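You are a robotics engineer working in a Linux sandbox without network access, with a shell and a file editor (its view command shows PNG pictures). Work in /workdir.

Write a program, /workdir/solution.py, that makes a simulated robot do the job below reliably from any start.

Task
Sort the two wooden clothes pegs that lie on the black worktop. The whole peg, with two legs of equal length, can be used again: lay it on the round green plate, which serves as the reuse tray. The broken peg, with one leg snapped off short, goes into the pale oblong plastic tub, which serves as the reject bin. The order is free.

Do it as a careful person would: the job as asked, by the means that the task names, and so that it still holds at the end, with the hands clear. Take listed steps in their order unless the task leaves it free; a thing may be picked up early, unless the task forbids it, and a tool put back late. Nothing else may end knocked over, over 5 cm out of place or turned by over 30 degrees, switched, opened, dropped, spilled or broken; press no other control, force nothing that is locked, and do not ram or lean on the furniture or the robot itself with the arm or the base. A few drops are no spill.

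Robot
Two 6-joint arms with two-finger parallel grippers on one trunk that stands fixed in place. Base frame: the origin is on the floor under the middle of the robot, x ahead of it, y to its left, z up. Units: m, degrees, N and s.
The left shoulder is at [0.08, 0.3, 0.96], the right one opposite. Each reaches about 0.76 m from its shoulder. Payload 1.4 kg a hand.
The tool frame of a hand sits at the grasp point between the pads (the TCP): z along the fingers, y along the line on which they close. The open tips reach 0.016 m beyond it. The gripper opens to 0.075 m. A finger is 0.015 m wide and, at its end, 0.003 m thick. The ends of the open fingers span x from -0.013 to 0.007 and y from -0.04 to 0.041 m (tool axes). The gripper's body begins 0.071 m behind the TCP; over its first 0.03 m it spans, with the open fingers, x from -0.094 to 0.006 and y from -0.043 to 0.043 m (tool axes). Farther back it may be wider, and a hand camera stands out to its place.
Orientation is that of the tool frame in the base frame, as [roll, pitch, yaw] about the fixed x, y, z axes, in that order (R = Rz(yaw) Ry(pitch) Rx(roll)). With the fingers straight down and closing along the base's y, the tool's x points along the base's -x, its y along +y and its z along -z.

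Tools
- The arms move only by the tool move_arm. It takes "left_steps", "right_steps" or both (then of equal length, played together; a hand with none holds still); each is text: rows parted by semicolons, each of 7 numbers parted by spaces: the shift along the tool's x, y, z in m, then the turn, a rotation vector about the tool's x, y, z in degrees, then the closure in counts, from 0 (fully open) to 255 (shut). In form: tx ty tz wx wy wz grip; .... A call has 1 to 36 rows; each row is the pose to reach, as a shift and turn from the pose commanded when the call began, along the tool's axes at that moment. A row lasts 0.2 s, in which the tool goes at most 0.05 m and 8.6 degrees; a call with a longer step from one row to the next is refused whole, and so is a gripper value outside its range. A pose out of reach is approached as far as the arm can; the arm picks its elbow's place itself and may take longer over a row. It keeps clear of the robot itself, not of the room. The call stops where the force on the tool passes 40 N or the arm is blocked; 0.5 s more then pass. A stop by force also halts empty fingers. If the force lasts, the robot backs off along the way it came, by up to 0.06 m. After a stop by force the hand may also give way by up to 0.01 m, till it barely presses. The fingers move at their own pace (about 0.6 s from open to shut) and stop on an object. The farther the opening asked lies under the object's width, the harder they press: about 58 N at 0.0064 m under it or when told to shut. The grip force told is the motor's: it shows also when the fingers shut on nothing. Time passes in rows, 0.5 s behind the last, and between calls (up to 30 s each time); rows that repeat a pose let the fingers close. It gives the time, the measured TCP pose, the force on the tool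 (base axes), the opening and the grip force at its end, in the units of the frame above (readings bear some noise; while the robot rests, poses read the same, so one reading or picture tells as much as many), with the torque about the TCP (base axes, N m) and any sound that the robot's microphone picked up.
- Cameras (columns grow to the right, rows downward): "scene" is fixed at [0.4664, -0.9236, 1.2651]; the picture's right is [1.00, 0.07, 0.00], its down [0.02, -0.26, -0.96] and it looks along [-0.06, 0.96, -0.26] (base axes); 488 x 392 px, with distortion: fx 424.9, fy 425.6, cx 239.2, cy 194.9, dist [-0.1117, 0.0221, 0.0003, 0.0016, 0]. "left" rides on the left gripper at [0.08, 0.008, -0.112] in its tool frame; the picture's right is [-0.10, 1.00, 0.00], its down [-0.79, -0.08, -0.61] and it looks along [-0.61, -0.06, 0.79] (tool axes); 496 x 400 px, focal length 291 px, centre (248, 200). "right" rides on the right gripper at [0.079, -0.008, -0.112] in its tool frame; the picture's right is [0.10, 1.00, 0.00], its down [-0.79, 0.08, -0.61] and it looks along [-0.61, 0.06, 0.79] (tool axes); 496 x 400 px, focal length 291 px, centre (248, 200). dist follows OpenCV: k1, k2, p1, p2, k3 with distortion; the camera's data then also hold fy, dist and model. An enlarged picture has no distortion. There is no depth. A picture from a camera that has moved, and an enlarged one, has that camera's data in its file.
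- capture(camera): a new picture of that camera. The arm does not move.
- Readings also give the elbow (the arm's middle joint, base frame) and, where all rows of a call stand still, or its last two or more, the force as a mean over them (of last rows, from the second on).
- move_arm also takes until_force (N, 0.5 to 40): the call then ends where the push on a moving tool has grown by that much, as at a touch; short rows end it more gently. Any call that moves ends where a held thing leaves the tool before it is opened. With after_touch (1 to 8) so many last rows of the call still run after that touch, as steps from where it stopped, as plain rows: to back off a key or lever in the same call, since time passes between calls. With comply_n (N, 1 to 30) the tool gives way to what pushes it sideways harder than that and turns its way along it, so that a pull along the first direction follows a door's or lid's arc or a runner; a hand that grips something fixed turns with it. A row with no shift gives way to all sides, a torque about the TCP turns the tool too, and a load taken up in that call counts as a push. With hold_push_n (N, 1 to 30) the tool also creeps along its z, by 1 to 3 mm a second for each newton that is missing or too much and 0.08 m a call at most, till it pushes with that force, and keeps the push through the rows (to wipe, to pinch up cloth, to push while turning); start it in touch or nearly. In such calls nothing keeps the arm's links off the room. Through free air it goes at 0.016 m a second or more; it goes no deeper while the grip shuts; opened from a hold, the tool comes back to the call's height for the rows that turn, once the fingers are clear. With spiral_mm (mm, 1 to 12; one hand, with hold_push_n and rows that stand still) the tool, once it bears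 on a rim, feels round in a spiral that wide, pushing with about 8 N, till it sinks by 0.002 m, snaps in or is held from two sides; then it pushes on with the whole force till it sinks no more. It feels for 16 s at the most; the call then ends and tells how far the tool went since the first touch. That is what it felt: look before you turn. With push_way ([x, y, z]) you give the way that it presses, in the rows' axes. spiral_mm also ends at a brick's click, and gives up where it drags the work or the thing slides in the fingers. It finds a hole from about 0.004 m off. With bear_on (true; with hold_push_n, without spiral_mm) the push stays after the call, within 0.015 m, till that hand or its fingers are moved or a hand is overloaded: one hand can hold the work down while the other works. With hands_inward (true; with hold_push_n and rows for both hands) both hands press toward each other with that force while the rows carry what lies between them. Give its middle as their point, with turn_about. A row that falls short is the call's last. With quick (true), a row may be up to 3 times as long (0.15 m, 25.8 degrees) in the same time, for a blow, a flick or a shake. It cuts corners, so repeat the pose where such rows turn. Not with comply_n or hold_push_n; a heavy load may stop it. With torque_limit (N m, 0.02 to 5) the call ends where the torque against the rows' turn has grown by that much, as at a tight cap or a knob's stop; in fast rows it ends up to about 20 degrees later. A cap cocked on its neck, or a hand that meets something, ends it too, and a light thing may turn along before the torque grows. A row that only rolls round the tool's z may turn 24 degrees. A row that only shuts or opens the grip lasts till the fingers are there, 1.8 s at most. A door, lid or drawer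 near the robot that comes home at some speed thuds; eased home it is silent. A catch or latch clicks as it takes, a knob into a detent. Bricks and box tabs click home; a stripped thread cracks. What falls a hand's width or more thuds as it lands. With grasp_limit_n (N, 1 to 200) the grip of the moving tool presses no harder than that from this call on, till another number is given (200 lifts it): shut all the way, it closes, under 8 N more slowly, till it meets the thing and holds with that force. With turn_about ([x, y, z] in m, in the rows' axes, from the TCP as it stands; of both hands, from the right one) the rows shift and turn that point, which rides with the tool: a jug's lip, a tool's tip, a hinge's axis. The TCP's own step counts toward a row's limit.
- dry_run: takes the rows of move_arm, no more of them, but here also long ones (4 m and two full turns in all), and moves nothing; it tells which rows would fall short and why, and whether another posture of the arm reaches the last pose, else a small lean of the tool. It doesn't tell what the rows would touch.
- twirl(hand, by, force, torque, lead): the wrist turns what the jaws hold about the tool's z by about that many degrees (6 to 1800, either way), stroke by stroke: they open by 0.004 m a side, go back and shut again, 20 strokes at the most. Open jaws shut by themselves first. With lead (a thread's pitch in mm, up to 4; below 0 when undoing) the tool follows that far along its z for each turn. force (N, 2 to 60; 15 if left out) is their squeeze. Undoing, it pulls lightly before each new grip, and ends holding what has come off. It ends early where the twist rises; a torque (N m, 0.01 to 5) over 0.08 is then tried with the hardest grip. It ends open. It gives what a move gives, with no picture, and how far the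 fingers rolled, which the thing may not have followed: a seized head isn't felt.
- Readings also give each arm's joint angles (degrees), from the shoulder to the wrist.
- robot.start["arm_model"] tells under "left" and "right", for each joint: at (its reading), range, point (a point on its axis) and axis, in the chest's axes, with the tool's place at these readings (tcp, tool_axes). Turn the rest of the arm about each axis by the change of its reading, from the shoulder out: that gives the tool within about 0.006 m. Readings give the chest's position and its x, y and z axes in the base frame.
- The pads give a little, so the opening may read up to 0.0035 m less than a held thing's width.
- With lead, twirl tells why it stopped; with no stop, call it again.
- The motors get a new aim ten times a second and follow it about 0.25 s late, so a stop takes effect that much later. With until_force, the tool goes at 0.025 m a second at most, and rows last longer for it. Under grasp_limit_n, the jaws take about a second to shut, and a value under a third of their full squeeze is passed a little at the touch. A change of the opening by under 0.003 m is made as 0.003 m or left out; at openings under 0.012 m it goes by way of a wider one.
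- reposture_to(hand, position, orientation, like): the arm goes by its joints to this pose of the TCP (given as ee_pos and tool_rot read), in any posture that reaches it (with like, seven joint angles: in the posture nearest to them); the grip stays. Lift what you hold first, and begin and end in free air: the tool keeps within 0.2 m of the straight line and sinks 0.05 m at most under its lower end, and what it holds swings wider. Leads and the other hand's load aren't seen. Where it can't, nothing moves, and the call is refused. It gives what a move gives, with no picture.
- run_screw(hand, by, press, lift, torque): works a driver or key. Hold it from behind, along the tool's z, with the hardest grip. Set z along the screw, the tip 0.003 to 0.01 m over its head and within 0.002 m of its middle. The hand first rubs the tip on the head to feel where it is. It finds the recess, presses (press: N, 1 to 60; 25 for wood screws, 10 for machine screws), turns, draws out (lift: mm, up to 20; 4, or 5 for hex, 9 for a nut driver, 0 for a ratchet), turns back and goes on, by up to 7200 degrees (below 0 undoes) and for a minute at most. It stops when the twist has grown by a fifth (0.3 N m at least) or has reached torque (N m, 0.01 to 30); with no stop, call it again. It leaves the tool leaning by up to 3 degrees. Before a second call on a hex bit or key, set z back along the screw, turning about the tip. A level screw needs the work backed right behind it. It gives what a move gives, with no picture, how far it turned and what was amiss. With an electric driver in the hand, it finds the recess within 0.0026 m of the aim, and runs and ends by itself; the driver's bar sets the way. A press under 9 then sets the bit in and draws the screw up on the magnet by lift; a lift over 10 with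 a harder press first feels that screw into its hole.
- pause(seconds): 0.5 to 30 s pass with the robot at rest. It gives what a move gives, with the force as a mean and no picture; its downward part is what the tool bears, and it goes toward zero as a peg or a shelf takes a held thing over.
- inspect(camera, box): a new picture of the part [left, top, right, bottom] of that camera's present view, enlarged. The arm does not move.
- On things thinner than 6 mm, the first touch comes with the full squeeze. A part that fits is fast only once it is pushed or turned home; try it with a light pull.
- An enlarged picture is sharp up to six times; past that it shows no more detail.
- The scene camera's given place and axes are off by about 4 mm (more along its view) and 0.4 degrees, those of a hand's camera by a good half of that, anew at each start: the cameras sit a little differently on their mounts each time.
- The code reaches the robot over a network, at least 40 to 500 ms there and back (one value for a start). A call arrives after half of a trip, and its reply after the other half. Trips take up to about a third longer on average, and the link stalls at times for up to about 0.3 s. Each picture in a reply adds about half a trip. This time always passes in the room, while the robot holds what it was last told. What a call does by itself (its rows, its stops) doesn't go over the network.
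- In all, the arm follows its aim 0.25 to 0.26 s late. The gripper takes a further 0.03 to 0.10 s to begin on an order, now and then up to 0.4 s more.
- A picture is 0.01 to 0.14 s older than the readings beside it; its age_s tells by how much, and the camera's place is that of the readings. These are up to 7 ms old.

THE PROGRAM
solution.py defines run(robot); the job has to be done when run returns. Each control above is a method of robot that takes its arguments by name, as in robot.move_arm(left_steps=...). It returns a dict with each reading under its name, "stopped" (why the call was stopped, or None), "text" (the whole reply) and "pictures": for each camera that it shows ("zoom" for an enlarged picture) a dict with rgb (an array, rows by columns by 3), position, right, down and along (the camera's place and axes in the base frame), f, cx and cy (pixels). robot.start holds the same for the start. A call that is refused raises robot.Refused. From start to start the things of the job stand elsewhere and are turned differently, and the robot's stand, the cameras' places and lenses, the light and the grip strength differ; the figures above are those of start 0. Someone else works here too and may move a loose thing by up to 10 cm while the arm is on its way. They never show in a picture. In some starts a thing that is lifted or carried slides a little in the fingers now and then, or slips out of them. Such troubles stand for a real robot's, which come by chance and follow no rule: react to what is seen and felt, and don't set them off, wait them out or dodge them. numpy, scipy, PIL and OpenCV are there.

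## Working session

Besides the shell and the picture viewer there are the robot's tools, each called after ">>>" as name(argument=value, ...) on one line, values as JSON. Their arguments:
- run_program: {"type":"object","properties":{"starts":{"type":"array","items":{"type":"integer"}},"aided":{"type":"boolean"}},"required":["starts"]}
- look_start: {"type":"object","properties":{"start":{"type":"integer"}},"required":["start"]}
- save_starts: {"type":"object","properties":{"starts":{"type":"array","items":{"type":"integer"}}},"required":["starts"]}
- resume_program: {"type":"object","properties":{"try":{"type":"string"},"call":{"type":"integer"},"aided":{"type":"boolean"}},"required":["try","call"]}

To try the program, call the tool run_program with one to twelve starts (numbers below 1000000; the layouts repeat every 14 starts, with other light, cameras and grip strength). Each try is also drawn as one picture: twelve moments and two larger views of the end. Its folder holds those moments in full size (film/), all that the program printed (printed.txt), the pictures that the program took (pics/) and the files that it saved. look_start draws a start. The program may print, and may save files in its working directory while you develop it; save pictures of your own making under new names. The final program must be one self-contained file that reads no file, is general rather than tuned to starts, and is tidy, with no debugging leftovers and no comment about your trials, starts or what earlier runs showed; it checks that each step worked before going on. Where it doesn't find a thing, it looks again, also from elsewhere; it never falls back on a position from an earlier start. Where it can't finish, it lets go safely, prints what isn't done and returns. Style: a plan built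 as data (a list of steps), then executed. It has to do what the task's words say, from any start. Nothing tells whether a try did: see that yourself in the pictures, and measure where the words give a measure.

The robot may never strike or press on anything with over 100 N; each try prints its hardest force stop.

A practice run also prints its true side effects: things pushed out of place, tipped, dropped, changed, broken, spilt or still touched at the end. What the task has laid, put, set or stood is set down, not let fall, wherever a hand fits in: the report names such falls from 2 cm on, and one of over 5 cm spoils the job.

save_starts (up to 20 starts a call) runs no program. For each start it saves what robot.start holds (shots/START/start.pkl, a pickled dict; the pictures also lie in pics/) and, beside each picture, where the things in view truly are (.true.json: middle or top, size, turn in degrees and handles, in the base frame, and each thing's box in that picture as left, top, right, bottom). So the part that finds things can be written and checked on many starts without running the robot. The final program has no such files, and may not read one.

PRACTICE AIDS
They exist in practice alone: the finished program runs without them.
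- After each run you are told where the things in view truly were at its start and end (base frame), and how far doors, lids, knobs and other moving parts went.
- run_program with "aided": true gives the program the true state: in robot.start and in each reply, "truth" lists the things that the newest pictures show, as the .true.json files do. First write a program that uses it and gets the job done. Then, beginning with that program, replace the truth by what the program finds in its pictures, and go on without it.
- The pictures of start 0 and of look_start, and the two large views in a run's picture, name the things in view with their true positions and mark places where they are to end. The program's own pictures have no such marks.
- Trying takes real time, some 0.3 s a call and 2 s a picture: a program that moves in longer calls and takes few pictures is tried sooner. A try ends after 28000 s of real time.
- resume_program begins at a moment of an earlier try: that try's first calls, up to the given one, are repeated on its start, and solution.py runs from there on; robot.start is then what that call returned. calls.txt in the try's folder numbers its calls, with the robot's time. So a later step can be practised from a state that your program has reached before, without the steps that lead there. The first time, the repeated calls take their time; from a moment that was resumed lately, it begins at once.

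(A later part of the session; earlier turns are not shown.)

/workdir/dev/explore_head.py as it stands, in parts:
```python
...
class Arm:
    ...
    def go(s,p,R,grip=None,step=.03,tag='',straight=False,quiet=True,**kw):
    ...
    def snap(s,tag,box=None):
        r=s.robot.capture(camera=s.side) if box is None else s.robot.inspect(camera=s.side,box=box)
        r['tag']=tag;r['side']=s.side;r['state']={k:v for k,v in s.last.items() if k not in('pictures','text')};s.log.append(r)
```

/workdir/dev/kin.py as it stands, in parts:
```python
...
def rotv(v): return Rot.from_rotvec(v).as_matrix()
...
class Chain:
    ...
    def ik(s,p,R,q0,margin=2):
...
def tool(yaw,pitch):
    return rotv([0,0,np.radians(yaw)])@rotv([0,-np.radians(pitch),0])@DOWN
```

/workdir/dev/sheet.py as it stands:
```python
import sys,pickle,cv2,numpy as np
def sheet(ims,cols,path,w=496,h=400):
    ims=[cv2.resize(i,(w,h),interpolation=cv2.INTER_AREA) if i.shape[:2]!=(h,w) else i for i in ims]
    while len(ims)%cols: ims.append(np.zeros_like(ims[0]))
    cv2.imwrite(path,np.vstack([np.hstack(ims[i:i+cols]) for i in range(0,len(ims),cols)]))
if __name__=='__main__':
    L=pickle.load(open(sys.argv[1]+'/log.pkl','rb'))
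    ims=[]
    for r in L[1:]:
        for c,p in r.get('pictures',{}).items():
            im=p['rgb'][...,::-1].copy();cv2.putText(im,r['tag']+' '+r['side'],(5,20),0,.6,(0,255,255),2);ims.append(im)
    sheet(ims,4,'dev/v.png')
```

View /workdir/dev/v.png

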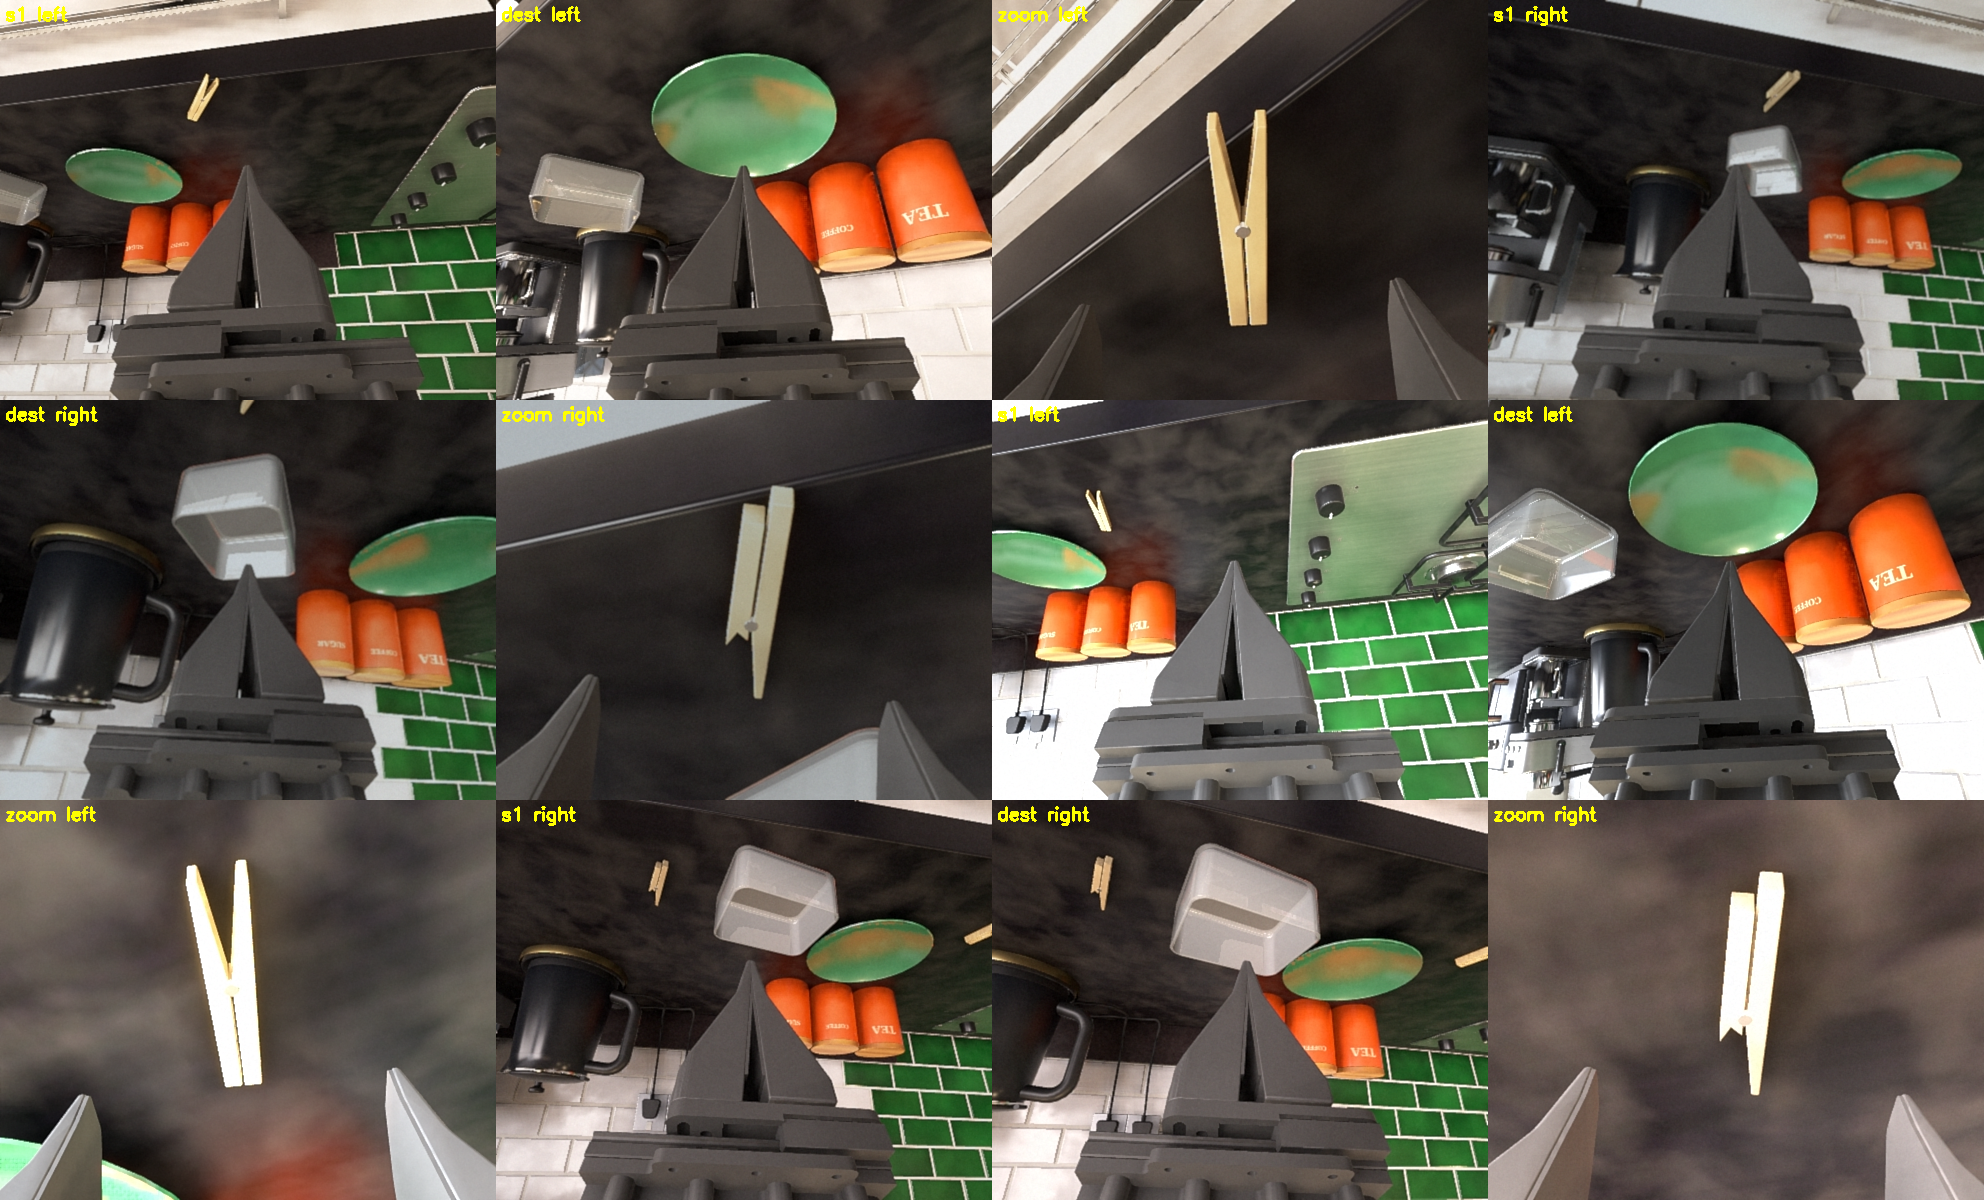

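```bash
cd /workdir; cat > dev/gt.py <<'EOF'
"""dev only: true camera poses by fitting silhouettes of things at their true places"""
import sys;sys.path.insert(0,'/workdir/dev')
import numpy as np,cv2,pickle
from kin import *
from scipy.optimize import least_squares
from scipy.ndimage import map_coordinates
def ring(r,z,n=64):
    a=np.arange(n)*2*np.pi/n; return np.c_[r*np.cos(a),r*np.sin(a),np.full(n,z)]
def rrect(l,w,r,z):
    P=[]
    for k,(sx,sy) in enumerate([(1,1),(-1,1),(-1,-1),(1,-1)]):
        a=(k+np.linspace(0,1,7))*np.pi/2
        P.append(np.c_[sx*(l/2-r)+r*np.cos(a),sy*(w/2-r)+r*np.sin(a),np.full(7,z)])
    return np.vstack(P)
def prism(xy,h=.009):
    xy=np.array(xy)/1000; return np.vstack([np.c_[xy,np.zeros(len(xy))],np.c_[xy,np.full(len(xy),h)]])
SH={'side plate':[np.vstack([ring(.095,.022),ring(.095,.020)])],
    'empty food tub':[np.vstack([rrect(.125,.1,.018,.06),rrect(.112,.088,.016,.002)])],
    'orange canister':[np.vstack([ring(.047,.002),ring(.048,.133)])],
    'wooden clothes peg':[prism([(-36,-5),(-36,5),(36,6.5),(36,-6.5)])],
    'broken clothes peg':[prism([(-36,-5),(-36,5),(36,4),(36,-4)])]}
def place(X,c,yaw): return X@rotv([0,0,np.radians(yaw)]).T+[c[0],c[1],.91]
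class Cam:
    def __init__(s,pic,pivot):
        s.p=np.array(pic['position']);s.C=Rot.from_matrix(np.c_[pic['right'],pic['down'],pic['along']]).as_matrix()
        s.f=pic['f'];s.c=np.array([pic['cx'],pic['cy']]);s.pivot=np.array(pivot);s.rgb=pic['rgb']
    def pose(s,e):
        Q=rotv(e[:3]); return s.pivot+Q@(s.p-s.pivot)+e[3:],Q@s.C
    def proj(s,X,e):
        p,C=s.pose(e);Y=(X-p)@C; return Y[:,:2]/np.maximum(Y[:,2:],.02)*s.f+s.c-.5
def outline(cam,X,e,step=3):
    u=cam.proj(X,e);h=cv2.convexHull(u.astype(np.float32),returnPoints=False,clockwise=False)[:,0]
    a,b=u[h],u[np.roll(h,-1)];L=np.linalg.norm(b-a,axis=1)+1e-9;cum=np.r_[0,np.cumsum(L)]
    t=np.arange(0,cum[-1],max(step,cum[-1]/150));i=np.searchsorted(cum,t,'right')-1;w=((t-cum[i])/L[i])[:,None]
    d=(b-a)[i]/L[i,None];n=np.c_[d[:,1],-d[:,0]]
    if np.mean(np.sum(n*(a[i]-u.mean(0)),1))<0:n=-n
    return X[h][i]*(1-w)+X[np.roll(h,-1)][i]*w,n
def handmask(opening,side):
    m=np.zeros((400,496),np.uint8)
    if opening<.01: P=[(244,152),(340,280),(440,330),(440,400),(70,400),(70,330),(150,280)];cv2.fillPoly(m,[np.array(P)],1)
    else:
        cv2.fillPoly(m,[np.array([(175,145),(190,400),(0,400),(10,300)]),np.array([(315,145),(496,290),(496,400),(310,400)])],1);m[290:]=1
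    return m
def gtfit(pic,st,things,side,show=None):
    cam=Cam(pic,st[side+'_ee_pos']);hm=handmask(st[side+'_opening'],side)
    V=cv2.GaussianBlur(np.log(cam.rgb.max(2).astype(np.float32)+20),(0,0),.8)
    parts=[place(SH[t['name']][0],t['centre'],t['yaw']) for t in things]
    p,C=cam.pose(np.zeros(6))
    parts=[X for X in parts if ((X-p)@C)[:,2].min()>.05]
    def samp(im,u): return map_coordinates(im,[u[...,1],u[...,0]],order=1,mode='nearest')
    def okp(u): return (u[:,0]>3)&(u[:,0]<492)&(u[:,1]>3)&(u[:,1]<396)&(samp(hm,u)==0)
    O=[outline(cam,X,np.zeros(6),6) for X in parts];X=np.vstack([o[0] for o in O]);N=np.vstack([o[1] for o in O])
    best=[]
    for sg,grid,keep in((3,np.radians(np.arange(-9,9.1,1.5)),12),):
        B=cv2.GaussianBlur(V,(0,0),sg)
        for a in grid:
            for b in grid:
                for c in grid:
                    e=np.array([a,b,c,0,0,0]);u=cam.proj(X,e);k=okp(u)
                    best.append((np.sum(np.clip(samp(B,u[k]-3*N[k])-samp(B,u[k]+3*N[k]),-.2,.5)),e))
    best.sort(key=lambda t:-t[0]);res=[]
    for _,e in best[:6]:
        for rad in(10,8,6,4,3,2):
            O=[outline(cam,X,e) for X in parts];X=np.vstack([o[0] for o in O]);N=np.vstack([o[1] for o in O])
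            u=cam.proj(X,e);k=okp(u);X,N,u=X[k],N[k],u[k]
            t=np.arange(-rad,rad+.01,.25);Vl=np.exp(V)
            g=samp(Vl,u[:,None]+N[:,None]*(t-.7)[None,:,None])-samp(Vl,u[:,None]+N[:,None]*(t+.7)[None,:,None])
            j=g.argmax(1);k=g.max(1)>12;tg=u+N*t[j][:,None];X,N,tg=X[k],N[k],tg[k]
            f=lambda e:np.r_[np.sum((cam.proj(X,e)-tg)*N,1),e[3:]/.02]
            r=least_squares(f,e,loss='cauchy',f_scale=max(rad/4,.5),x_scale=[1,1,1,.3,.3,.3]);e=r.x
        res.append((int((np.abs(r.fun)<.8).sum()),e,len(X)))
    n,e,m=max(res,key=lambda t:t[0])
    if show is not None:
        im=cam.rgb[...,::-1].copy()
        for X in parts:
            for q in cam.proj(outline(cam,X,e)[0],e):
                if 0<=q[0]<495 and 0<=q[1]<399: im[int(q[1]+.5),int(q[0]+.5)]=(255,0,255)
        show.append(im)
    return e,n,m
def things_of(L):
    T={}
    for r in L:
        for t in r.get('truth',[]):
            if t['name'] in SH and 'centre' in t: T.setdefault((t['name'],round(t['centre'][1],2) if 'can' in t['name'] else 0),t)
    return list(T.values())
if __name__=='__main__':
    from sheet import sheet
    show=[]
    for run in sys.argv[1:]:
        L=pickle.load(open(run+'/log.pkl','rb'));T=things_of(L);print(run)
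        for r in L[1:]:
            for c,p in r.get('pictures',{}).items():
                if c=='zoom':continue
                st=r['state'];e,n,m=gtfit(p,st,T,c,show)
                R=Rot.from_euler('xyz',st[c+'_tool_rot'],degrees=True).as_matrix()
                print('%5s %6s'%(c,r['tag']),'base',np.round(np.degrees(e[:3]),1),'tool',np.round(np.degrees(R.T@e[:3]),1),'mm',np.round(e[3:]*1000,1),n,m,np.round(np.delete(st[c+'_joint angles'],2)).astype(int))
    sheet(show[:6],3,'/workdir/dev/v.png')
EOF
time python3 dev/gt.py runs/003_start7 runs/003_start1 runs/003_start0
```

```text
runs/003_start7
 left     s1 base [ 2.2  1.3 -4.2] tool [0.2 1.5 4.6] mm [4.7 4.9 0.2] 209 265 [  2 -22  88  84  89  -2]
 left     s2 base [ 3.2  0.1 -3.9] tool [-0.6  1.4  4.8] mm [ 6.8  0.3 -2.3] 336 462 [ 35 -15  84  82  95   9]
 left   dest base [ 3.2  0.1 -3.9] tool [-0.6  1.5  4.8] mm [ 5.4 -1.1 -4. ] 333 510 [26  7 79 65 90  0]
 left   near base [ 1.8  1.4 -5. ] tool [0.4 1.7 5.2] mm [ 4.5  4.2 -0.1] 211 263 [12  1 94 65 90  0]
 left  hover base [ 1.2  1.2 -4.1] tool [-0.2  1.   4.3] mm [ 2.1  1.4 -4.4] 128 166 [12 18 86 63 95 20]
right     s1 base [0.8 1.9 3.6] tool [-2.6  1.8 -2.7] mm [ 2.9 -1.  -2.7] 287 391 [  2 -22  88  85  89  -2]
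right     s2 base [-0.5  1.3  4.2] tool [-2.2  1.4 -3.6] mm [ 10.   -2.5 -11.6] 162 224 [ 35 -16  84  82  95   8]
right   dest base [-0.2  1.4  4.1] tool [-2.4  1.3 -3.4] mm [ 8.3  1.5 -9.2] 272 359 [22 -5 90 64 90  0]
right   near base [ 2.7 -4.6  3.3] tool [-3.5 -4.7 -2.2] mm [ 12.3  11.6 -33.8] 91 136 [  2 -15 108  67  90   0]
right  hover base [40.6 19.4  4.4] tool [ 7.4 44.2 -6.2] mm [  4.8 -10.6 -69.5] 64 62 [  1   4 102  71 104  76]
runs/003_start1
 left     s1 base [-1.1  3.3  2. ] tool [ 0.2  3.2 -2.4] mm [-3.1  3.2 -0.2] 192 240 [  2 -22  88  84  89  -2]
 left     s2 base [1.  3.1 2.1] tool [-0.7  3.2 -2. ] mm [-1.2  4.5 -2.2] 239 339 [ 35 -15  84  82  95   9]
 left   dest base [0.8 3.5 1.9] tool [-0.2  3.5 -2.1] mm [-1.9  3.7 -4.2] 319 482 [28 23 58 69 90  1]
 left   near base [0.4 2.9 2.1] tool [-0.4  2.9 -2.1] mm [-5.3 -0.  -4. ] 103 159 [14 -3 98 66 90  0]
 left  hover base [-5.4  0.6  2. ] tool [ 4.1 -2.6 -3.2] mm [ 10.7  -6.3 -24.8] 99 119 [ 13  13  92  62  84 -22]
right     s1 base [-1.   0.3  0. ] tool [ 0.9  0.4 -0.5] mm [-3.2 -3.7  6.6] 289 345 [  2 -22  88  84  88  -2]
right     s2 base [-1.  -0.7  0.7] tool [ 0.7 -0.2 -1.2] mm [ 2.  -5.6  0.6] 164 238 [ 35 -16  84  82  95   8]
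right   dest base [-0.9 -0.1  0.5] tool [ 0.6  0.1 -0.9] mm [-1.1  1.   0.4] 303 389 [12  8 77 65 90  0]
right   near base [-0.5  0.3  1.6] tool [-0.1  0.4 -1.7] mm [ 4.6 -6.4  1.3] 128 190 [12 -2 96 66 90  0]
right  hover base [ 5.5 -5.5  3.6] tool [-7.7 -3.3 -1.7] mm [ 17.   -8.7 -21.2] 74 96 [12 15 88 64 98 31]
runs/003_start0
 left     s1 base [ 0.6 -0.   1. ] tool [-1.   0.  -0.6] mm [ 4.4 10.7  5.7] 262 283 [  2 -22  88  85  89  -2]
 left     s2 base [ 1.  -1.   1.7] tool [-2.  -0.4 -0.8] mm [ 3.  -1.7  4.5] 164 264 [ 35 -16  84  82  94   8]
 left   dest base [ 1.3 -0.1  1.2] tool [-1.6  0.8 -0.5] mm [2.1 0.4 7. ] 369 528 [38 31 44 74 90  0]
 left   near base [ 1.5 -1.1  0.9] tool [-2.  -0.2 -0.3] mm [ 2.6 -1.7  0.7] 167 255 [29 14 79 68 90  0]
 left  hover base [ 0.8 -1.   1.2] tool [-1.3 -0.7 -0.9] mm [ 0.1 -0.3  0.5] 155 208 [29 30 67 68 93 10]
right     s1 base [ 1.3 -0.4 -1.3] tool [-0.5 -0.5  1.8] mm [ 5.7 -5.1 -0.5] 294 407 [  2 -22  89  84  88  -3]
right     s2 base [ 1.1 -0.2 -1.6] tool [-0.  -0.7  1.8] mm [ 0.8 -0.8  0. ] 226 365 [ 35 -15  84  82  95   9]
right   dest base [ 1.2 -0.3 -1.2] tool [-0.4 -0.5  1.6] mm [ 5.  -2.8  0.4] 243 395 [  9 -20 102  68  90   0]
right   near base [ 0.5 -1.  -1.9] tool [-0.1 -0.9  2. ] mm [ 6.3  3.1 -3.9] 115 144 [-13   1  93  66  90   0]
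right  hover base [-0.7 -3.6 -3.6] tool [ 0.5 -3.7  3.5] mm [-22.4   1.3  13.5] 55 71 [-13  19  84  62  90   3]
real	0m16.174s
user	0m15.639s
sys	0m0.199s
```

View /workdir/dev/v.png

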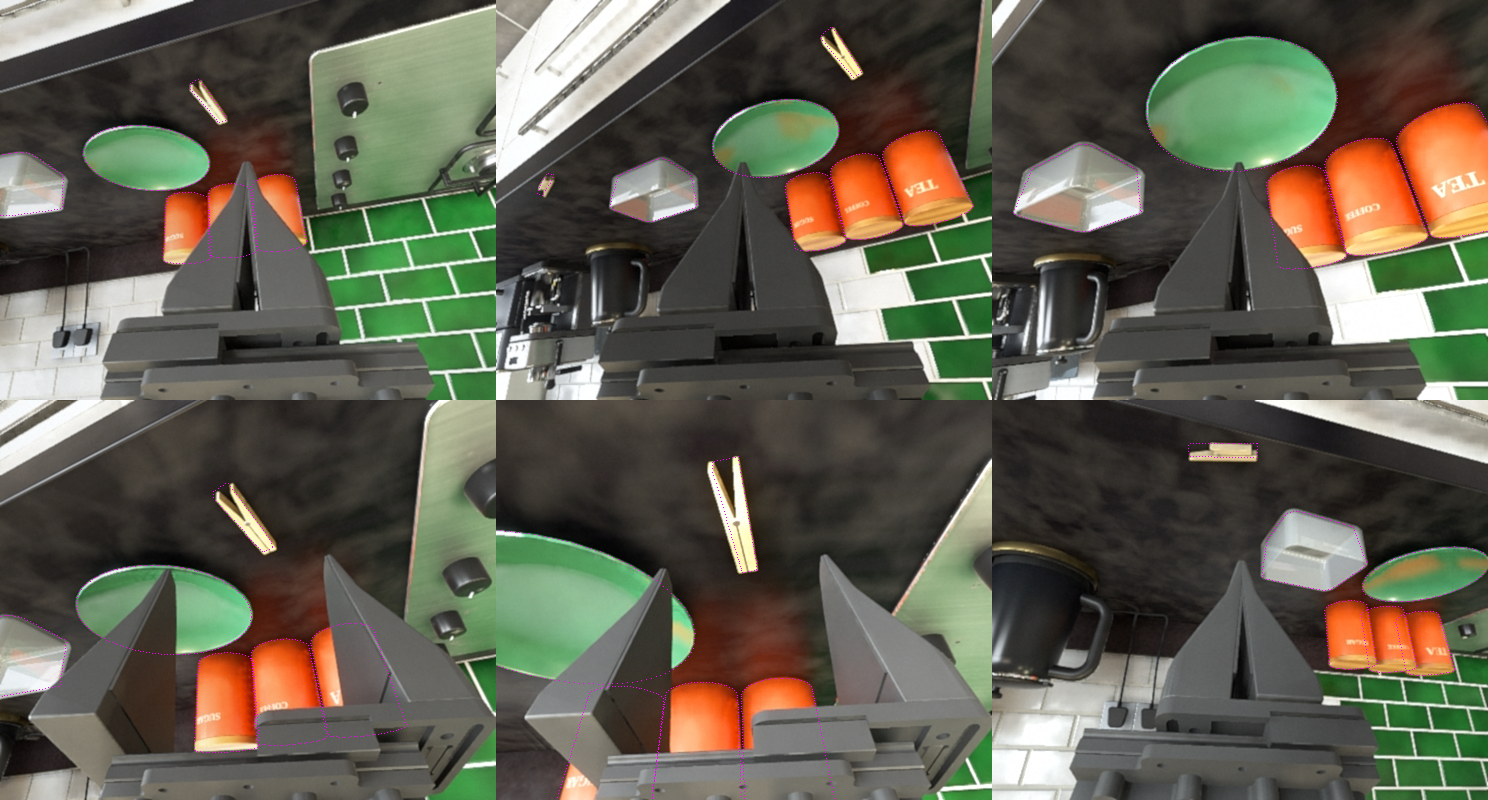

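```bash
cd /workdir; cat > dev/rect.py <<'EOF'
from gt import *
B={(7,'left'):[-.3,1.4,4.8],(7,'right'):[-2.4,1.5,-3.2],(1,'left'):[-.3,3.2,-2.1],(1,'right'):[.6,.2,-1],(0,'left'):[-1.5,0,-.6],(0,'right'):[-.3,-.5,1.8]}
out=[]
for s,side in[(1,'left'),(1,'right'),(7,'right')]:
    L=pickle.load(open(f'runs/003_start{s}/log.pkl','rb'));T={t['name']:t for t in things_of(L)}
    r=[r for r in L[1:] if r['tag']=='zoom' and r['side']==side][0];st=r['state']
    cam=Cam(r['pictures']['zoom'],st[side+'_ee_pos']);R=Rot.from_euler('xyz',st[side+'_tool_rot'],degrees=True).as_matrix()
    e=np.r_[R@np.radians(B[s,side]),0,0,0];t=T['wooden clothes peg' if side=='left' else 'broken clothes peg']
    gx,gy=np.meshgrid(np.arange(-500,500)/1e4,-np.arange(-160,160)/1e4)
    X=place(np.c_[gx.ravel(),gy.ravel(),np.full(gx.size,.009)],t['centre'],t['yaw'])
    u=cam.proj(X,e).reshape(*gx.shape,2).astype(np.float32)
    im=cv2.remap(cam.rgb[...,::-1],u[...,0],u[...,1],cv2.INTER_CUBIC).copy()
    for x in range(0,1000,50): cv2.line(im,(x,0),(x,320),(255,100,0),1);cv2.putText(im,str((x-500)//10),(x+2,12),0,.4,(0,255,255))
    for y in range(10,320,50): cv2.line(im,(0,y),(1000,y),(255,100,0),1);cv2.putText(im,str((160-y)//10),(2,y+14),0,.4,(0,255,255))
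    out.append(im)
cv2.imwrite('dev/v.png',np.vstack(out))
EOF
python3 dev/rect.py
```

```text
(no output)
```

View /workdir/dev/v.png

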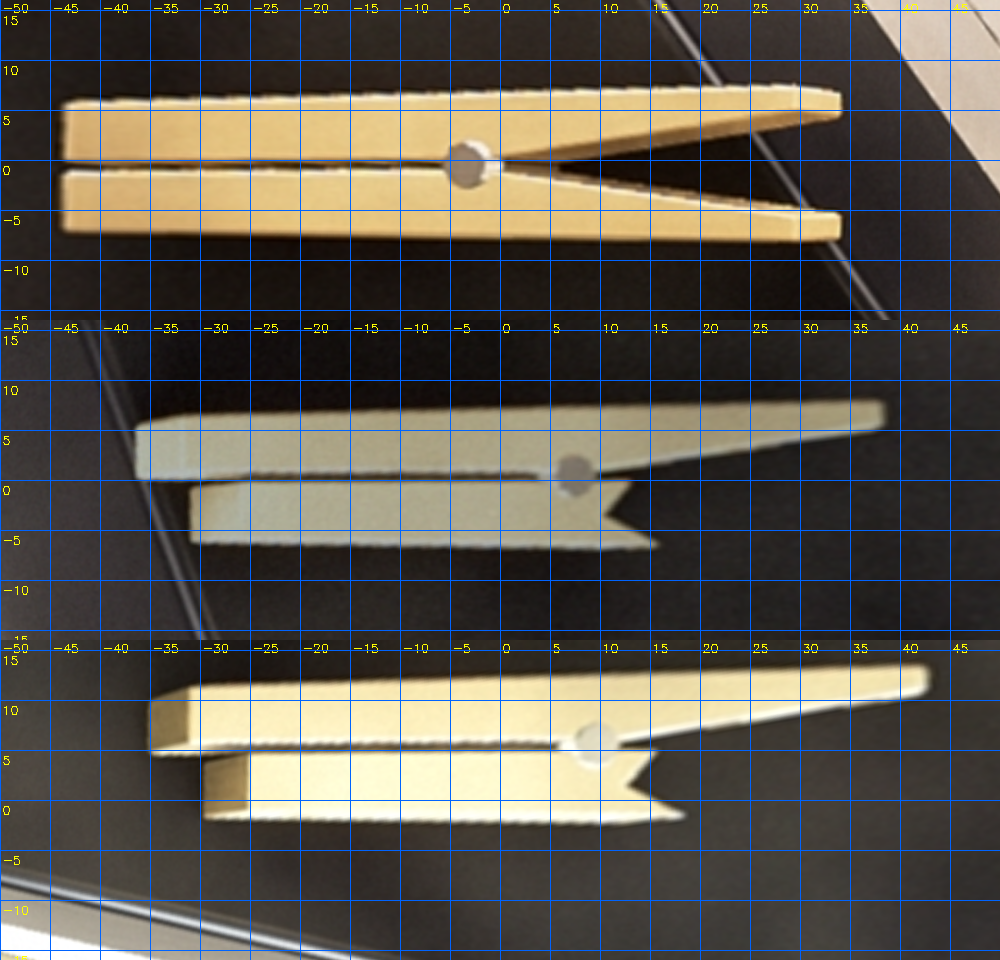

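```bash
cd /workdir; cat > dev/ex2.py <<'EOF'
def run(robot):
    log=[robot.start]
    T={t['name']:t for t in robot.start['truth']}
    side='right';a=Arm(robot,side,log)
    a.go([.26,-.29,1.13],tool(5,30),grip=140,tag='survey')
    c=np.array([.42,-.46,.91])
    for pitch in (0,15,30):
        R=tool(-15,pitch)
        a.go(c+[0,0,.06],R)
        a.go(c+[0,0,.030],R,straight=True)
        o=[]
        for h in np.arange(.027,.001,-.003):
            r=a.go(c+[0,0,h],R,straight=True);o.append('%.0f:%.1f(%.0f)'%(h*1000,(a.p[2]-.91)*1000,r['right_ft_force'][2]))
        print(pitch,*o)
        if pitch==0:
            p=robot.start['pictures']['scene'];d=c+[.02,0,.03]-p['position'];u=p['cx']+p['f']*(d@p['right'])/(d@p['along']);v=p['cy']+p['f']*(d@p['down'])/(d@p['along'])
            r=robot.inspect(camera='scene',box=[int(u-50),int(v-40),int(u+50),int(v+40)]);r['tag']='tip';r['side']='scene';log.append(r)
        a.go(c+[0,0,.035],R,straight=True)
        for uf in (4,8):
            r=a.go(c+[0,0,.002],R,straight=True,until_force=uf,step=.004,quiet=False);print('  z',a.p[2]-.91)
            a.go(c+[0,0,.035],R,straight=True,quiet=False)
    print(r['text'][-500:])
    t=T['broken clothes peg'];c=np.array(t['centre']);yaw=(t['yaw']+90)%180-90;R=tool(yaw,15);c[2]=.91
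    a.go(c+[0,0,.07],R);a.snap('hover')
    a.go(c+[0,0,.014],R,straight=True,quiet=False);a.snap('down')
    r=a.go(c+[0,0,.014],R,grip=255,straight=True,quiet=False,grasp_limit_n=30);print(r['right_opening'],r['right_gripper_force'])
    a.snap('held')
    r=a.go(c+[0,0,.1],R,straight=True,quiet=False);print(r['right_opening'],r['right_gripper_force']);a.snap('lifted')
    c=np.array(T['empty food tub']['centre']);yaw=(T['empty food tub']['yaw']+90)%180-90;R=tool(yaw,20);c[2]=.91
    a.go(c+[0,0,.10],R,quiet=False);a.snap('over')
    a.go(c+[0,0,.03],R,straight=True,quiet=False);a.snap('in')
    a.go(c+[0,0,.01],R,straight=True,until_force=6,step=.004,quiet=False);print(a.p)
    r=a.go(a.cp,a.cR,grip=165,straight=True,quiet=False);print(r['right_opening'])
    a.go(c+[0,0,.10],R,straight=True,quiet=False);a.snap('after')
    pickle.dump(log,open('log.pkl','wb'))
EOF
cat dev/kin.py dev/explore_head.py dev/ex2.py > solution.py
```

```text
(no output)
```

>>> run_program(starts=[5], aided=true)

```text
start 5: the program crashed; ended at 14 s after 13 calls; force stops 0; side effects: none; picture: runs/004_start5/film.png
truly, at the start (base frame, m): wooden clothes peg middle [0.377, 0.17, 0.914], turned 19.0 degrees; side plate top [0.52, 0.038, 0.915], turned -90.0 degrees; broken clothes peg middle [0.42, -0.249, 0.915], turned 96.0 degrees; empty food tub middle [0.522, -0.292, 0.94], turned 91.0 degrees; hob front left knob middle [0.46, 0.55, 0.93], turned to 0.0 degrees (shut 0.0, open 160.0); side plate middle [0.52, 0.038, 0.921], turned -90.0 degrees; hob back left knob middle [0.577, 0.55, 0.93], turned to 0.0 degrees (shut 0.0, open 160.0); espresso machine power button middle [0.576, -0.661, 1.162], slid to -0.0 (shut 0.0, open 0.003); wooden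 canister lid middle [0.7, 0.154, 1.034], turned -90.0 degrees; orange canister middle [0.7, 0.154, 0.971], turned -76.0 degrees; espresso machine single shot button middle [0.576, -0.703, 1.162], slid to -0.0 (shut 0.0, open 0.003)
truly, at the end (base frame, m): wooden clothes peg middle [0.377, 0.17, 0.914], turned 19.0 degrees; empty food tub middle [0.522, -0.292, 0.94], turned 91.0 degrees; kettle base middle [0.705, -0.428, 0.921], turned 90.0 degrees; electric kettle middle [0.705, -0.397, 1.024], turned 90.0 degrees; hob front left knob middle [0.46, 0.55, 0.93], turned to 0.0 degrees (shut 0.0, open 160.0); steel frothing jug middle [0.636, -0.683, 0.993], turned -90.0 degrees; espresso machine power button middle [0.576, -0.661, 1.162], slid to -0.0 (shut 0.0, open 0.003); side plate middle [0.52, 0.038, 0.921], turned -90.0 degrees; espresso machine single shot button middle [0.576, -0.703, 1.162], slid to -0.0 (shut 0.0, open 0.003); hob back left knob middle [0.577, 0.55, 0.93], turned to 0.0 degrees (shut 0.0, open 160.0); espresso machine double shot button middle [0.576, -0.745, 1.162], slid to -0.0 (shut 0.0, open 0.003); espresso machine middle [0.725, -0.703, 1.062], turned -90.0 degrees; wooden canister lid middle [0.7, 0.154, 1.034], turned -90.0 degrees; orange canister middle [0.7, 0.154, 0.971], turned -76.0 degrees
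truly, parts that move: hob front left knob turns from 0 (shut) to 160 (open) degrees: 0 at the start, 0 to 0 on the way, 0 at the end; hob back left knob turns from 0 (shut) to 160 (open) degrees: 0 at the start, 0 to 0 on the way, 0 at the end; espresso machine power button slides from 0 (shut) to 3 (open) mm: -0 at the start, -0 to -0 on the way, -0 at the end; espresso machine single shot button slides from 0 (shut) to 3 (open) mm: -0 at the start, -0 to -0 on the way, -0 at the end; espresso machine double shot button slides from 0 (shut) to 3 (open) mm: -0 at the start, -0 to -0 on the way, -0 at the end; steam wand turns from 0 (shut) to 55 (open) degrees: 0 at the start, 0 to 0 on the way, 0 at the end
unreachable 
0 27:25.9(2) 24:22.1(1) 21:21.0(2) 18:18.1(-0) 15:17.1(2) 12:17.0(6) 9:16.9(7) 6:16.7(6) 3:16.7(9)
Traceback (most recent call last):
  File "solution.py", line 89, in run
    r=robot.inspect(camera='scene',box=[int(u-50),int(v-40),int(u+50),int(v+40)]);r['tag']='tip';r['side']='scene';log.append(r)
Refused: 428 is not a number from 0 to 392
```

```bash
cd /workdir; sed -i 's/c=np.array(\[.42,-.46,.91\])/c=np.array([.40,-.14,.91])/; s/R=tool(-15,pitch)/R=tool(10,pitch)/' dev/ex2.py; cat dev/kin.py dev/explore_head.py dev/ex2.py > solution.py
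```

```text
(no output)
```

>>> run_program(starts=[5], aided=true)

```text
start 5: the program ran to its end; ended at 72 s after 66 calls; force stops 0; side effects: none; picture: runs/005_start5/film.png
truly, at the start (base frame, m): wooden clothes peg middle [0.377, 0.17, 0.914], turned 19.0 degrees; side plate top [0.52, 0.038, 0.915], turned -90.0 degrees; broken clothes peg middle [0.42, -0.249, 0.915], turned 96.0 degrees; empty food tub middle [0.522, -0.292, 0.94], turned 91.0 degrees; hob front left knob middle [0.46, 0.55, 0.93], turned to 0.0 degrees (shut 0.0, open 160.0); side plate middle [0.52, 0.038, 0.921], turned -90.0 degrees; hob back left knob middle [0.577, 0.55, 0.93], turned to 0.0 degrees (shut 0.0, open 160.0); espresso machine power button middle [0.576, -0.661, 1.162], slid to -0.0 (shut 0.0, open 0.003); wooden canister lid middle [0.7, 0.154, 1.034], turned -90.0 degrees; orange canister middle [0.7, 0.154, 0.971], turned -76.0 degrees; espresso machine single shot button middle [0.576, -0.703, 1.162], slid to -0.0 (shut 0.0, open 0.003)
truly, at the end (base frame, m): wooden clothes peg middle [0.377, 0.17, 0.914], turned 19.0 degrees; broken clothes peg middle [0.523, -0.294, 0.919], turned 83.0 degrees; empty food tub middle [0.522, -0.292, 0.94], turned 91.0 degrees; electric kettle middle [0.705, -0.397, 1.024], turned 90.0 degrees; kettle base middle [0.705, -0.428, 0.921], turned 90.0 degrees; orange canister middle [0.7, -0.044, 0.971], turned -76.0 degrees; hob front left knob middle [0.46, 0.55, 0.93], turned to 0.0 degrees (shut 0.0, open 160.0); wooden canister lid middle [0.7, -0.044, 1.034], turned -90.0 degrees; side plate middle [0.52, 0.038, 0.921], turned -90.0 degrees; hob back left knob middle [0.577,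 0.55, 0.93], turned to 0.0 degrees (shut 0.0, open 160.0); orange canister middle [0.7, 0.055, 0.971], turned -76.0 degrees; pan top drawer middle [0.569, 0.041, 0.744], slid to 0.0 (shut 0.0, open 0.445); wooden canister lid middle [0.7, 0.055, 1.034], turned -90.0 degrees; wooden canister lid middle [0.7, 0.154, 1.034], turned -90.0 degrees; orange canister middle [0.7, 0.154, 0.971], turned -76.0 degrees; espresso machine power button middle [0.576, -0.661, 1.162], slid to -0.0 (shut 0.0, open 0.003)
truly, parts that move: hob front left knob turns from 0 (shut) to 160 (open) degrees: 0 at the start, 0 to 0 on the way, 0 at the end; hob back left knob turns from 0 (shut) to 160 (open) degrees: 0 at the start, 0 to 0 on the way, 0 at the end; espresso machine power button slides from 0 (shut) to 3 (open) mm: -0 at the start, -0 to -0 on the way, -0 at the end; espresso machine single shot button slides from 0 (shut) to 3 (open) mm: -0 at the start, -0 to -0 on the way, -0 at the end; pan top drawer slides from 0 (shut) to 445 (open) mm: 0 at the start, 0 to 0 on the way, 0 at the end; kettle lid turns from 0 (shut) to 82 (open) degrees: -0 at the start, -0 to -0 on the way, -0 at the end; kettle switch turns from 0 (shut) to 14 (open) degrees: 0 at the start, 0 to 0 on the way, 0 at the end
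0.1] F [4.7, 0.7, -0.4] None []
 right t 36.5 err [-1.1 -0.5 12.5] [ 0.1 -0.1 -0.1] F [-1.1, -1.1, 0.0] stopped in row 9 (right hand): the force on the tool changed by as much as was asked; the commanded pose now lies on the row's line, as far along as the tool got []
  z 0.014499999999999957
 right t 37.4 err [-0.4 -0.2 -4.1] [-0.4  0.1 -0. ] F [-5.8, -1.9, -3.6] None []
30 27:30.0(2) 24:28.4(2) 21:25.4(2) 18:22.0(1) 15:19.5(3) 12:17.3(2) 9:12.5(3) 6:10.5(3) 3:10.2(4)
 right t 50.2 err [ 0.3  0.7 23.9] [-0.3  0.2  0.2] F [-0.3, 0.3, -0.6] stopped in row 3 (right hand): the force on the tool changed by as much as was asked; the commanded pose now lies on the row's line, as far along as the tool got []
  z 0.025899999999999923
 right t 51.2 err [-1.2  0.3 -4. ] [-0.1  0.1 -0. ] F [-3.8, -3.3, -4.1] None []
 right t 53.7 err [0.6 1.6 8.2] [ 0.4 -0.9 -0. ] F [2.7, 1.0, 4.0] None []
  z 0.010199999999999987
 right t 54.8 err [-1.1  0.  -5. ] [-0.2  0.2 -0.1] F [0.0, -0.5, -2.7] None []
bow: [0.1019, 0.2998, 1.2229]
right_ee_pos: [0.4006, -0.1384, 0.9202]
right_tool_rot: [179.7, 31.0, -170.2]
right_ft_force: [2.7, 1.0, 4.0]
right_wrist_torque: [-0.05, 0.1, 0.06]
right_opening: 0.0334
right_gripper_force: 0.0
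right_joint angles: [27.5, 7.1, 0.0, 113.3, 29.8, 98.7, 15.3]
right_elbow: [0.107, -0.2758, 1.222]
right joints allow a turn about the tool's z of: [100.0, -140.0]
chest position: [-0.0, -0.0001, 0.9598]
chest axes: [[1.0, 0.0, 0.0001], [0.0, 1.0, 0.0], [-0.0001, 0.0, 1.0]]
 right t 60.8 err [2.  3.4 7.1] [ 0.6 -1.3  0.4] F [1.3, 0.7, 2.5] None []
 right t 62.7 err [2.1 2.2 5.9] [ 0.3 -1.3  0.1] F [0.1, 0.8, 1.9] None []
0.0127 27.5
 right t 64.3 err [-2.1  1.3  1.5] [ 0.2 -0.8  0.1] F [-6.5, -1.1, -3.6] None []
0.0127 27.2
unreachable 
 right t 66.1 err [-3.7  2.6  4.2] [0.3 0.4 0.1] F [-6.3, 0.6, -3.5] None []
 right t 68.1 err [-0.7  2.1  7.2] [ 0.3 -1.6  0.1] F [5.0, 0.7, 2.6] None []
 right t 69.5 err [-0.4  1.6 28.6] [ 0.3 -1.4  0.1] F [4.9, 0.7, 1.9] stopped in row 2 (right hand): the force on the tool changed by as much as was asked; the commanded pose now lies on the row's line, as far along as the tool got []
[ 0.5216 -0.2904  0.9486]
 right t 70.4 err [-1.1 -0.4 -0.6] [-0.1  0.4 -0. ] F [0.5, -0.1, 1.0] None []
0.0267
 right t 71.3 err [ -1.9   1.7 -61.8] [ 0.2 -0.9  0.1] F [-6.7, 0.7, -3.0] None ['right hand out of reach, approached as far as the arm canrow 1 (row 1: joint 4 at its end (1 is at the shoulder); short by 0.019 m and 1.0 degrees)']
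```

```bash
cd /workdir; python3 dev/sheet.py runs/005_start5
```

```text
(no output)
```

View /workdir/dev/v.png

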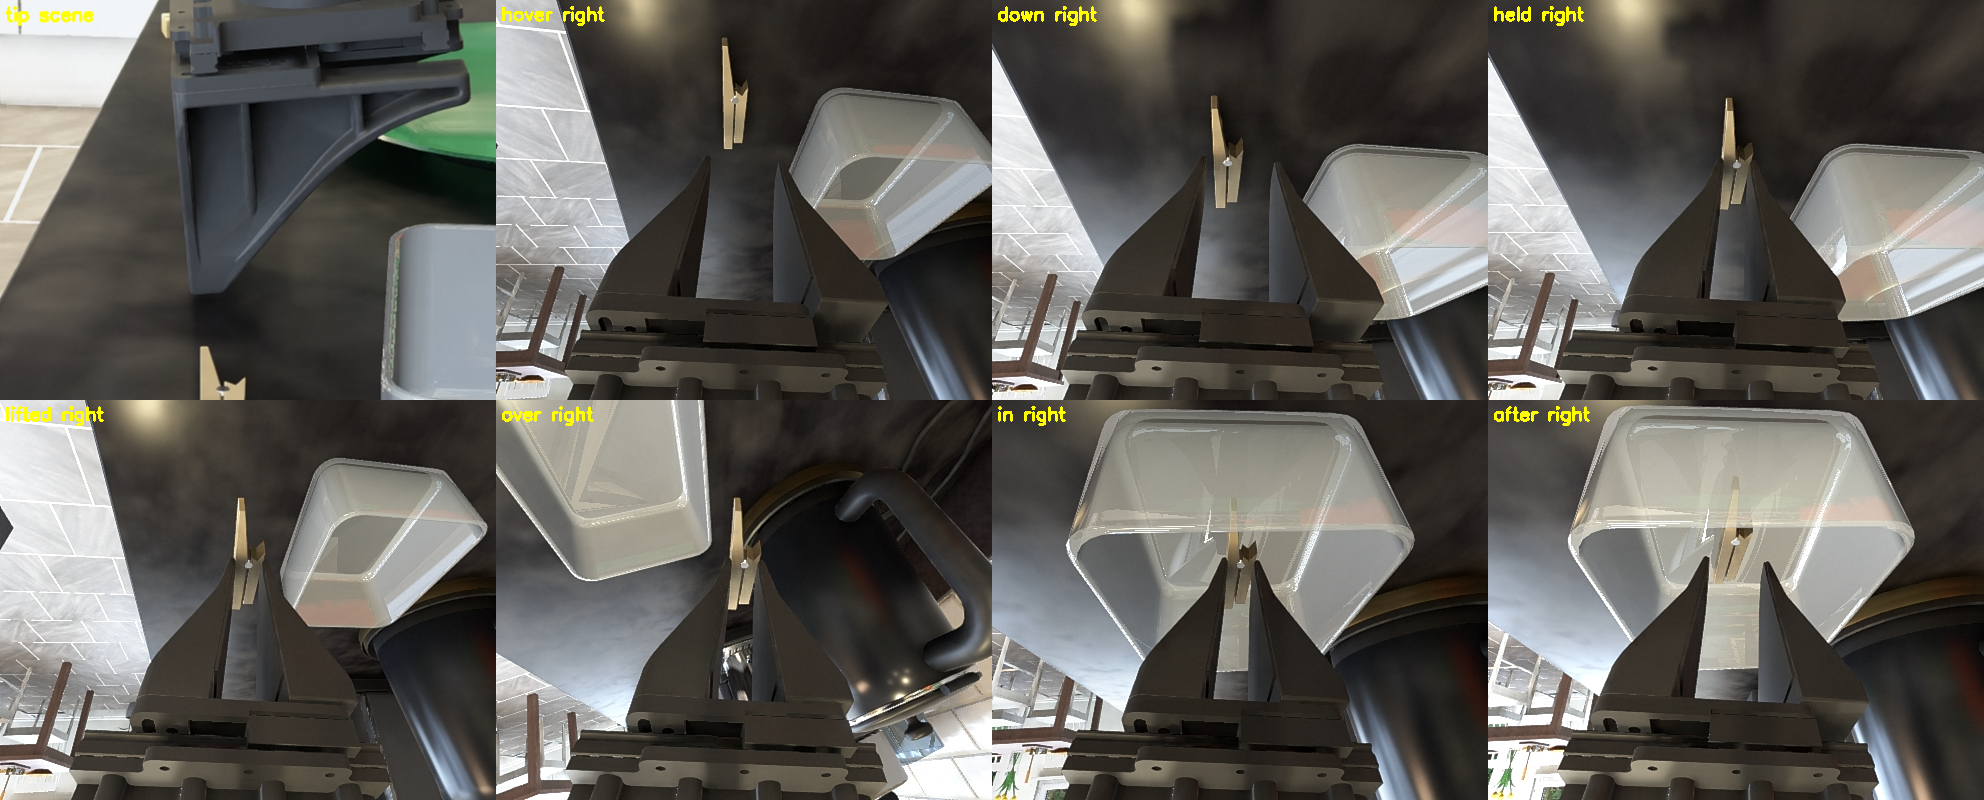

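```bash
cd /workdir; grep -E '^(0|15|30) 27' runs/005_start5/printed.txt; cat > dev/ex3.py <<'EOF'
def run(robot):
    log=[robot.start]
    for side,sg in (('left',1),('right',-1)):
        a=Arm(robot,side,log)
        if a.p[2]<1.0: a.go([a.p[0]-.01,a.p[1],1.01],a.R,tag='up',straight=True)
        a.go([.25,sg*.29,1.12],tool(-sg*10,28),grip=255,tag='survey');a.snap('s1')
        a.go([.26,sg*.14,1.12],tool(-sg*20,28),tag='survey2');a.snap('s2')
        def at(p,h,pi,lean,tag):
            az=np.arctan2(p[1]-sg*.3,p[0]-.06)
            for l in range(lean,45,5):
                R=rotv(np.radians(l)*np.array([np.sin(az),-np.cos(az),0]))@tool(h,pi)
                if a.chain.ik(np.array(p),R,a.q,3)[1]: break
            a.go(p,R,tag=tag);a.snap(tag)
        at([.36,sg*.1,1.02],-sg*15,15,0,'a')
        at([.32,sg*.15,1.01],-sg*15,35,0,'b')
        at([.40,sg*.30,1.01],-sg*60,25,0,'c')
        at([.46,sg*.32,1.01],-sg*85,25,0,'d')
        at([.40,sg*.05,1.02],-sg*70,25,0,'e')
        at([.38,-sg*.05,1.02],sg*20,25,0,'f')
        at([.40,-sg*.08,1.02],sg*55,25,0,'g')
        at([.45,sg*.1,1.06],-sg*20,35,0,'h')
        a.go([.24,sg*.33,1.1],tool(0,25),tag='home')
    pickle.dump(log,open('log.pkl','wb'))
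EOF
cat dev/kin.py dev/explore_head.py dev/ex3.py > solution.py
```

```text
0 27:31.6(2) 24:29.9(2) 21:27.1(2) 18:24.0(1) 15:21.3(1) 12:17.4(3) 9:17.2(4) 6:17.0(8) 3:16.9(8)
15 27:27.2(1) 24:25.0(2) 21:22.0(2) 18:19.5(1) 15:17.5(0) 12:14.8(0) 9:14.3(4) 6:14.1(4) 3:14.0(7)
30 27:30.0(2) 24:28.4(2) 21:25.4(2) 18:22.0(1) 15:19.5(3) 12:17.3(2) 9:12.5(3) 6:10.5(3) 3:10.2(4)
```

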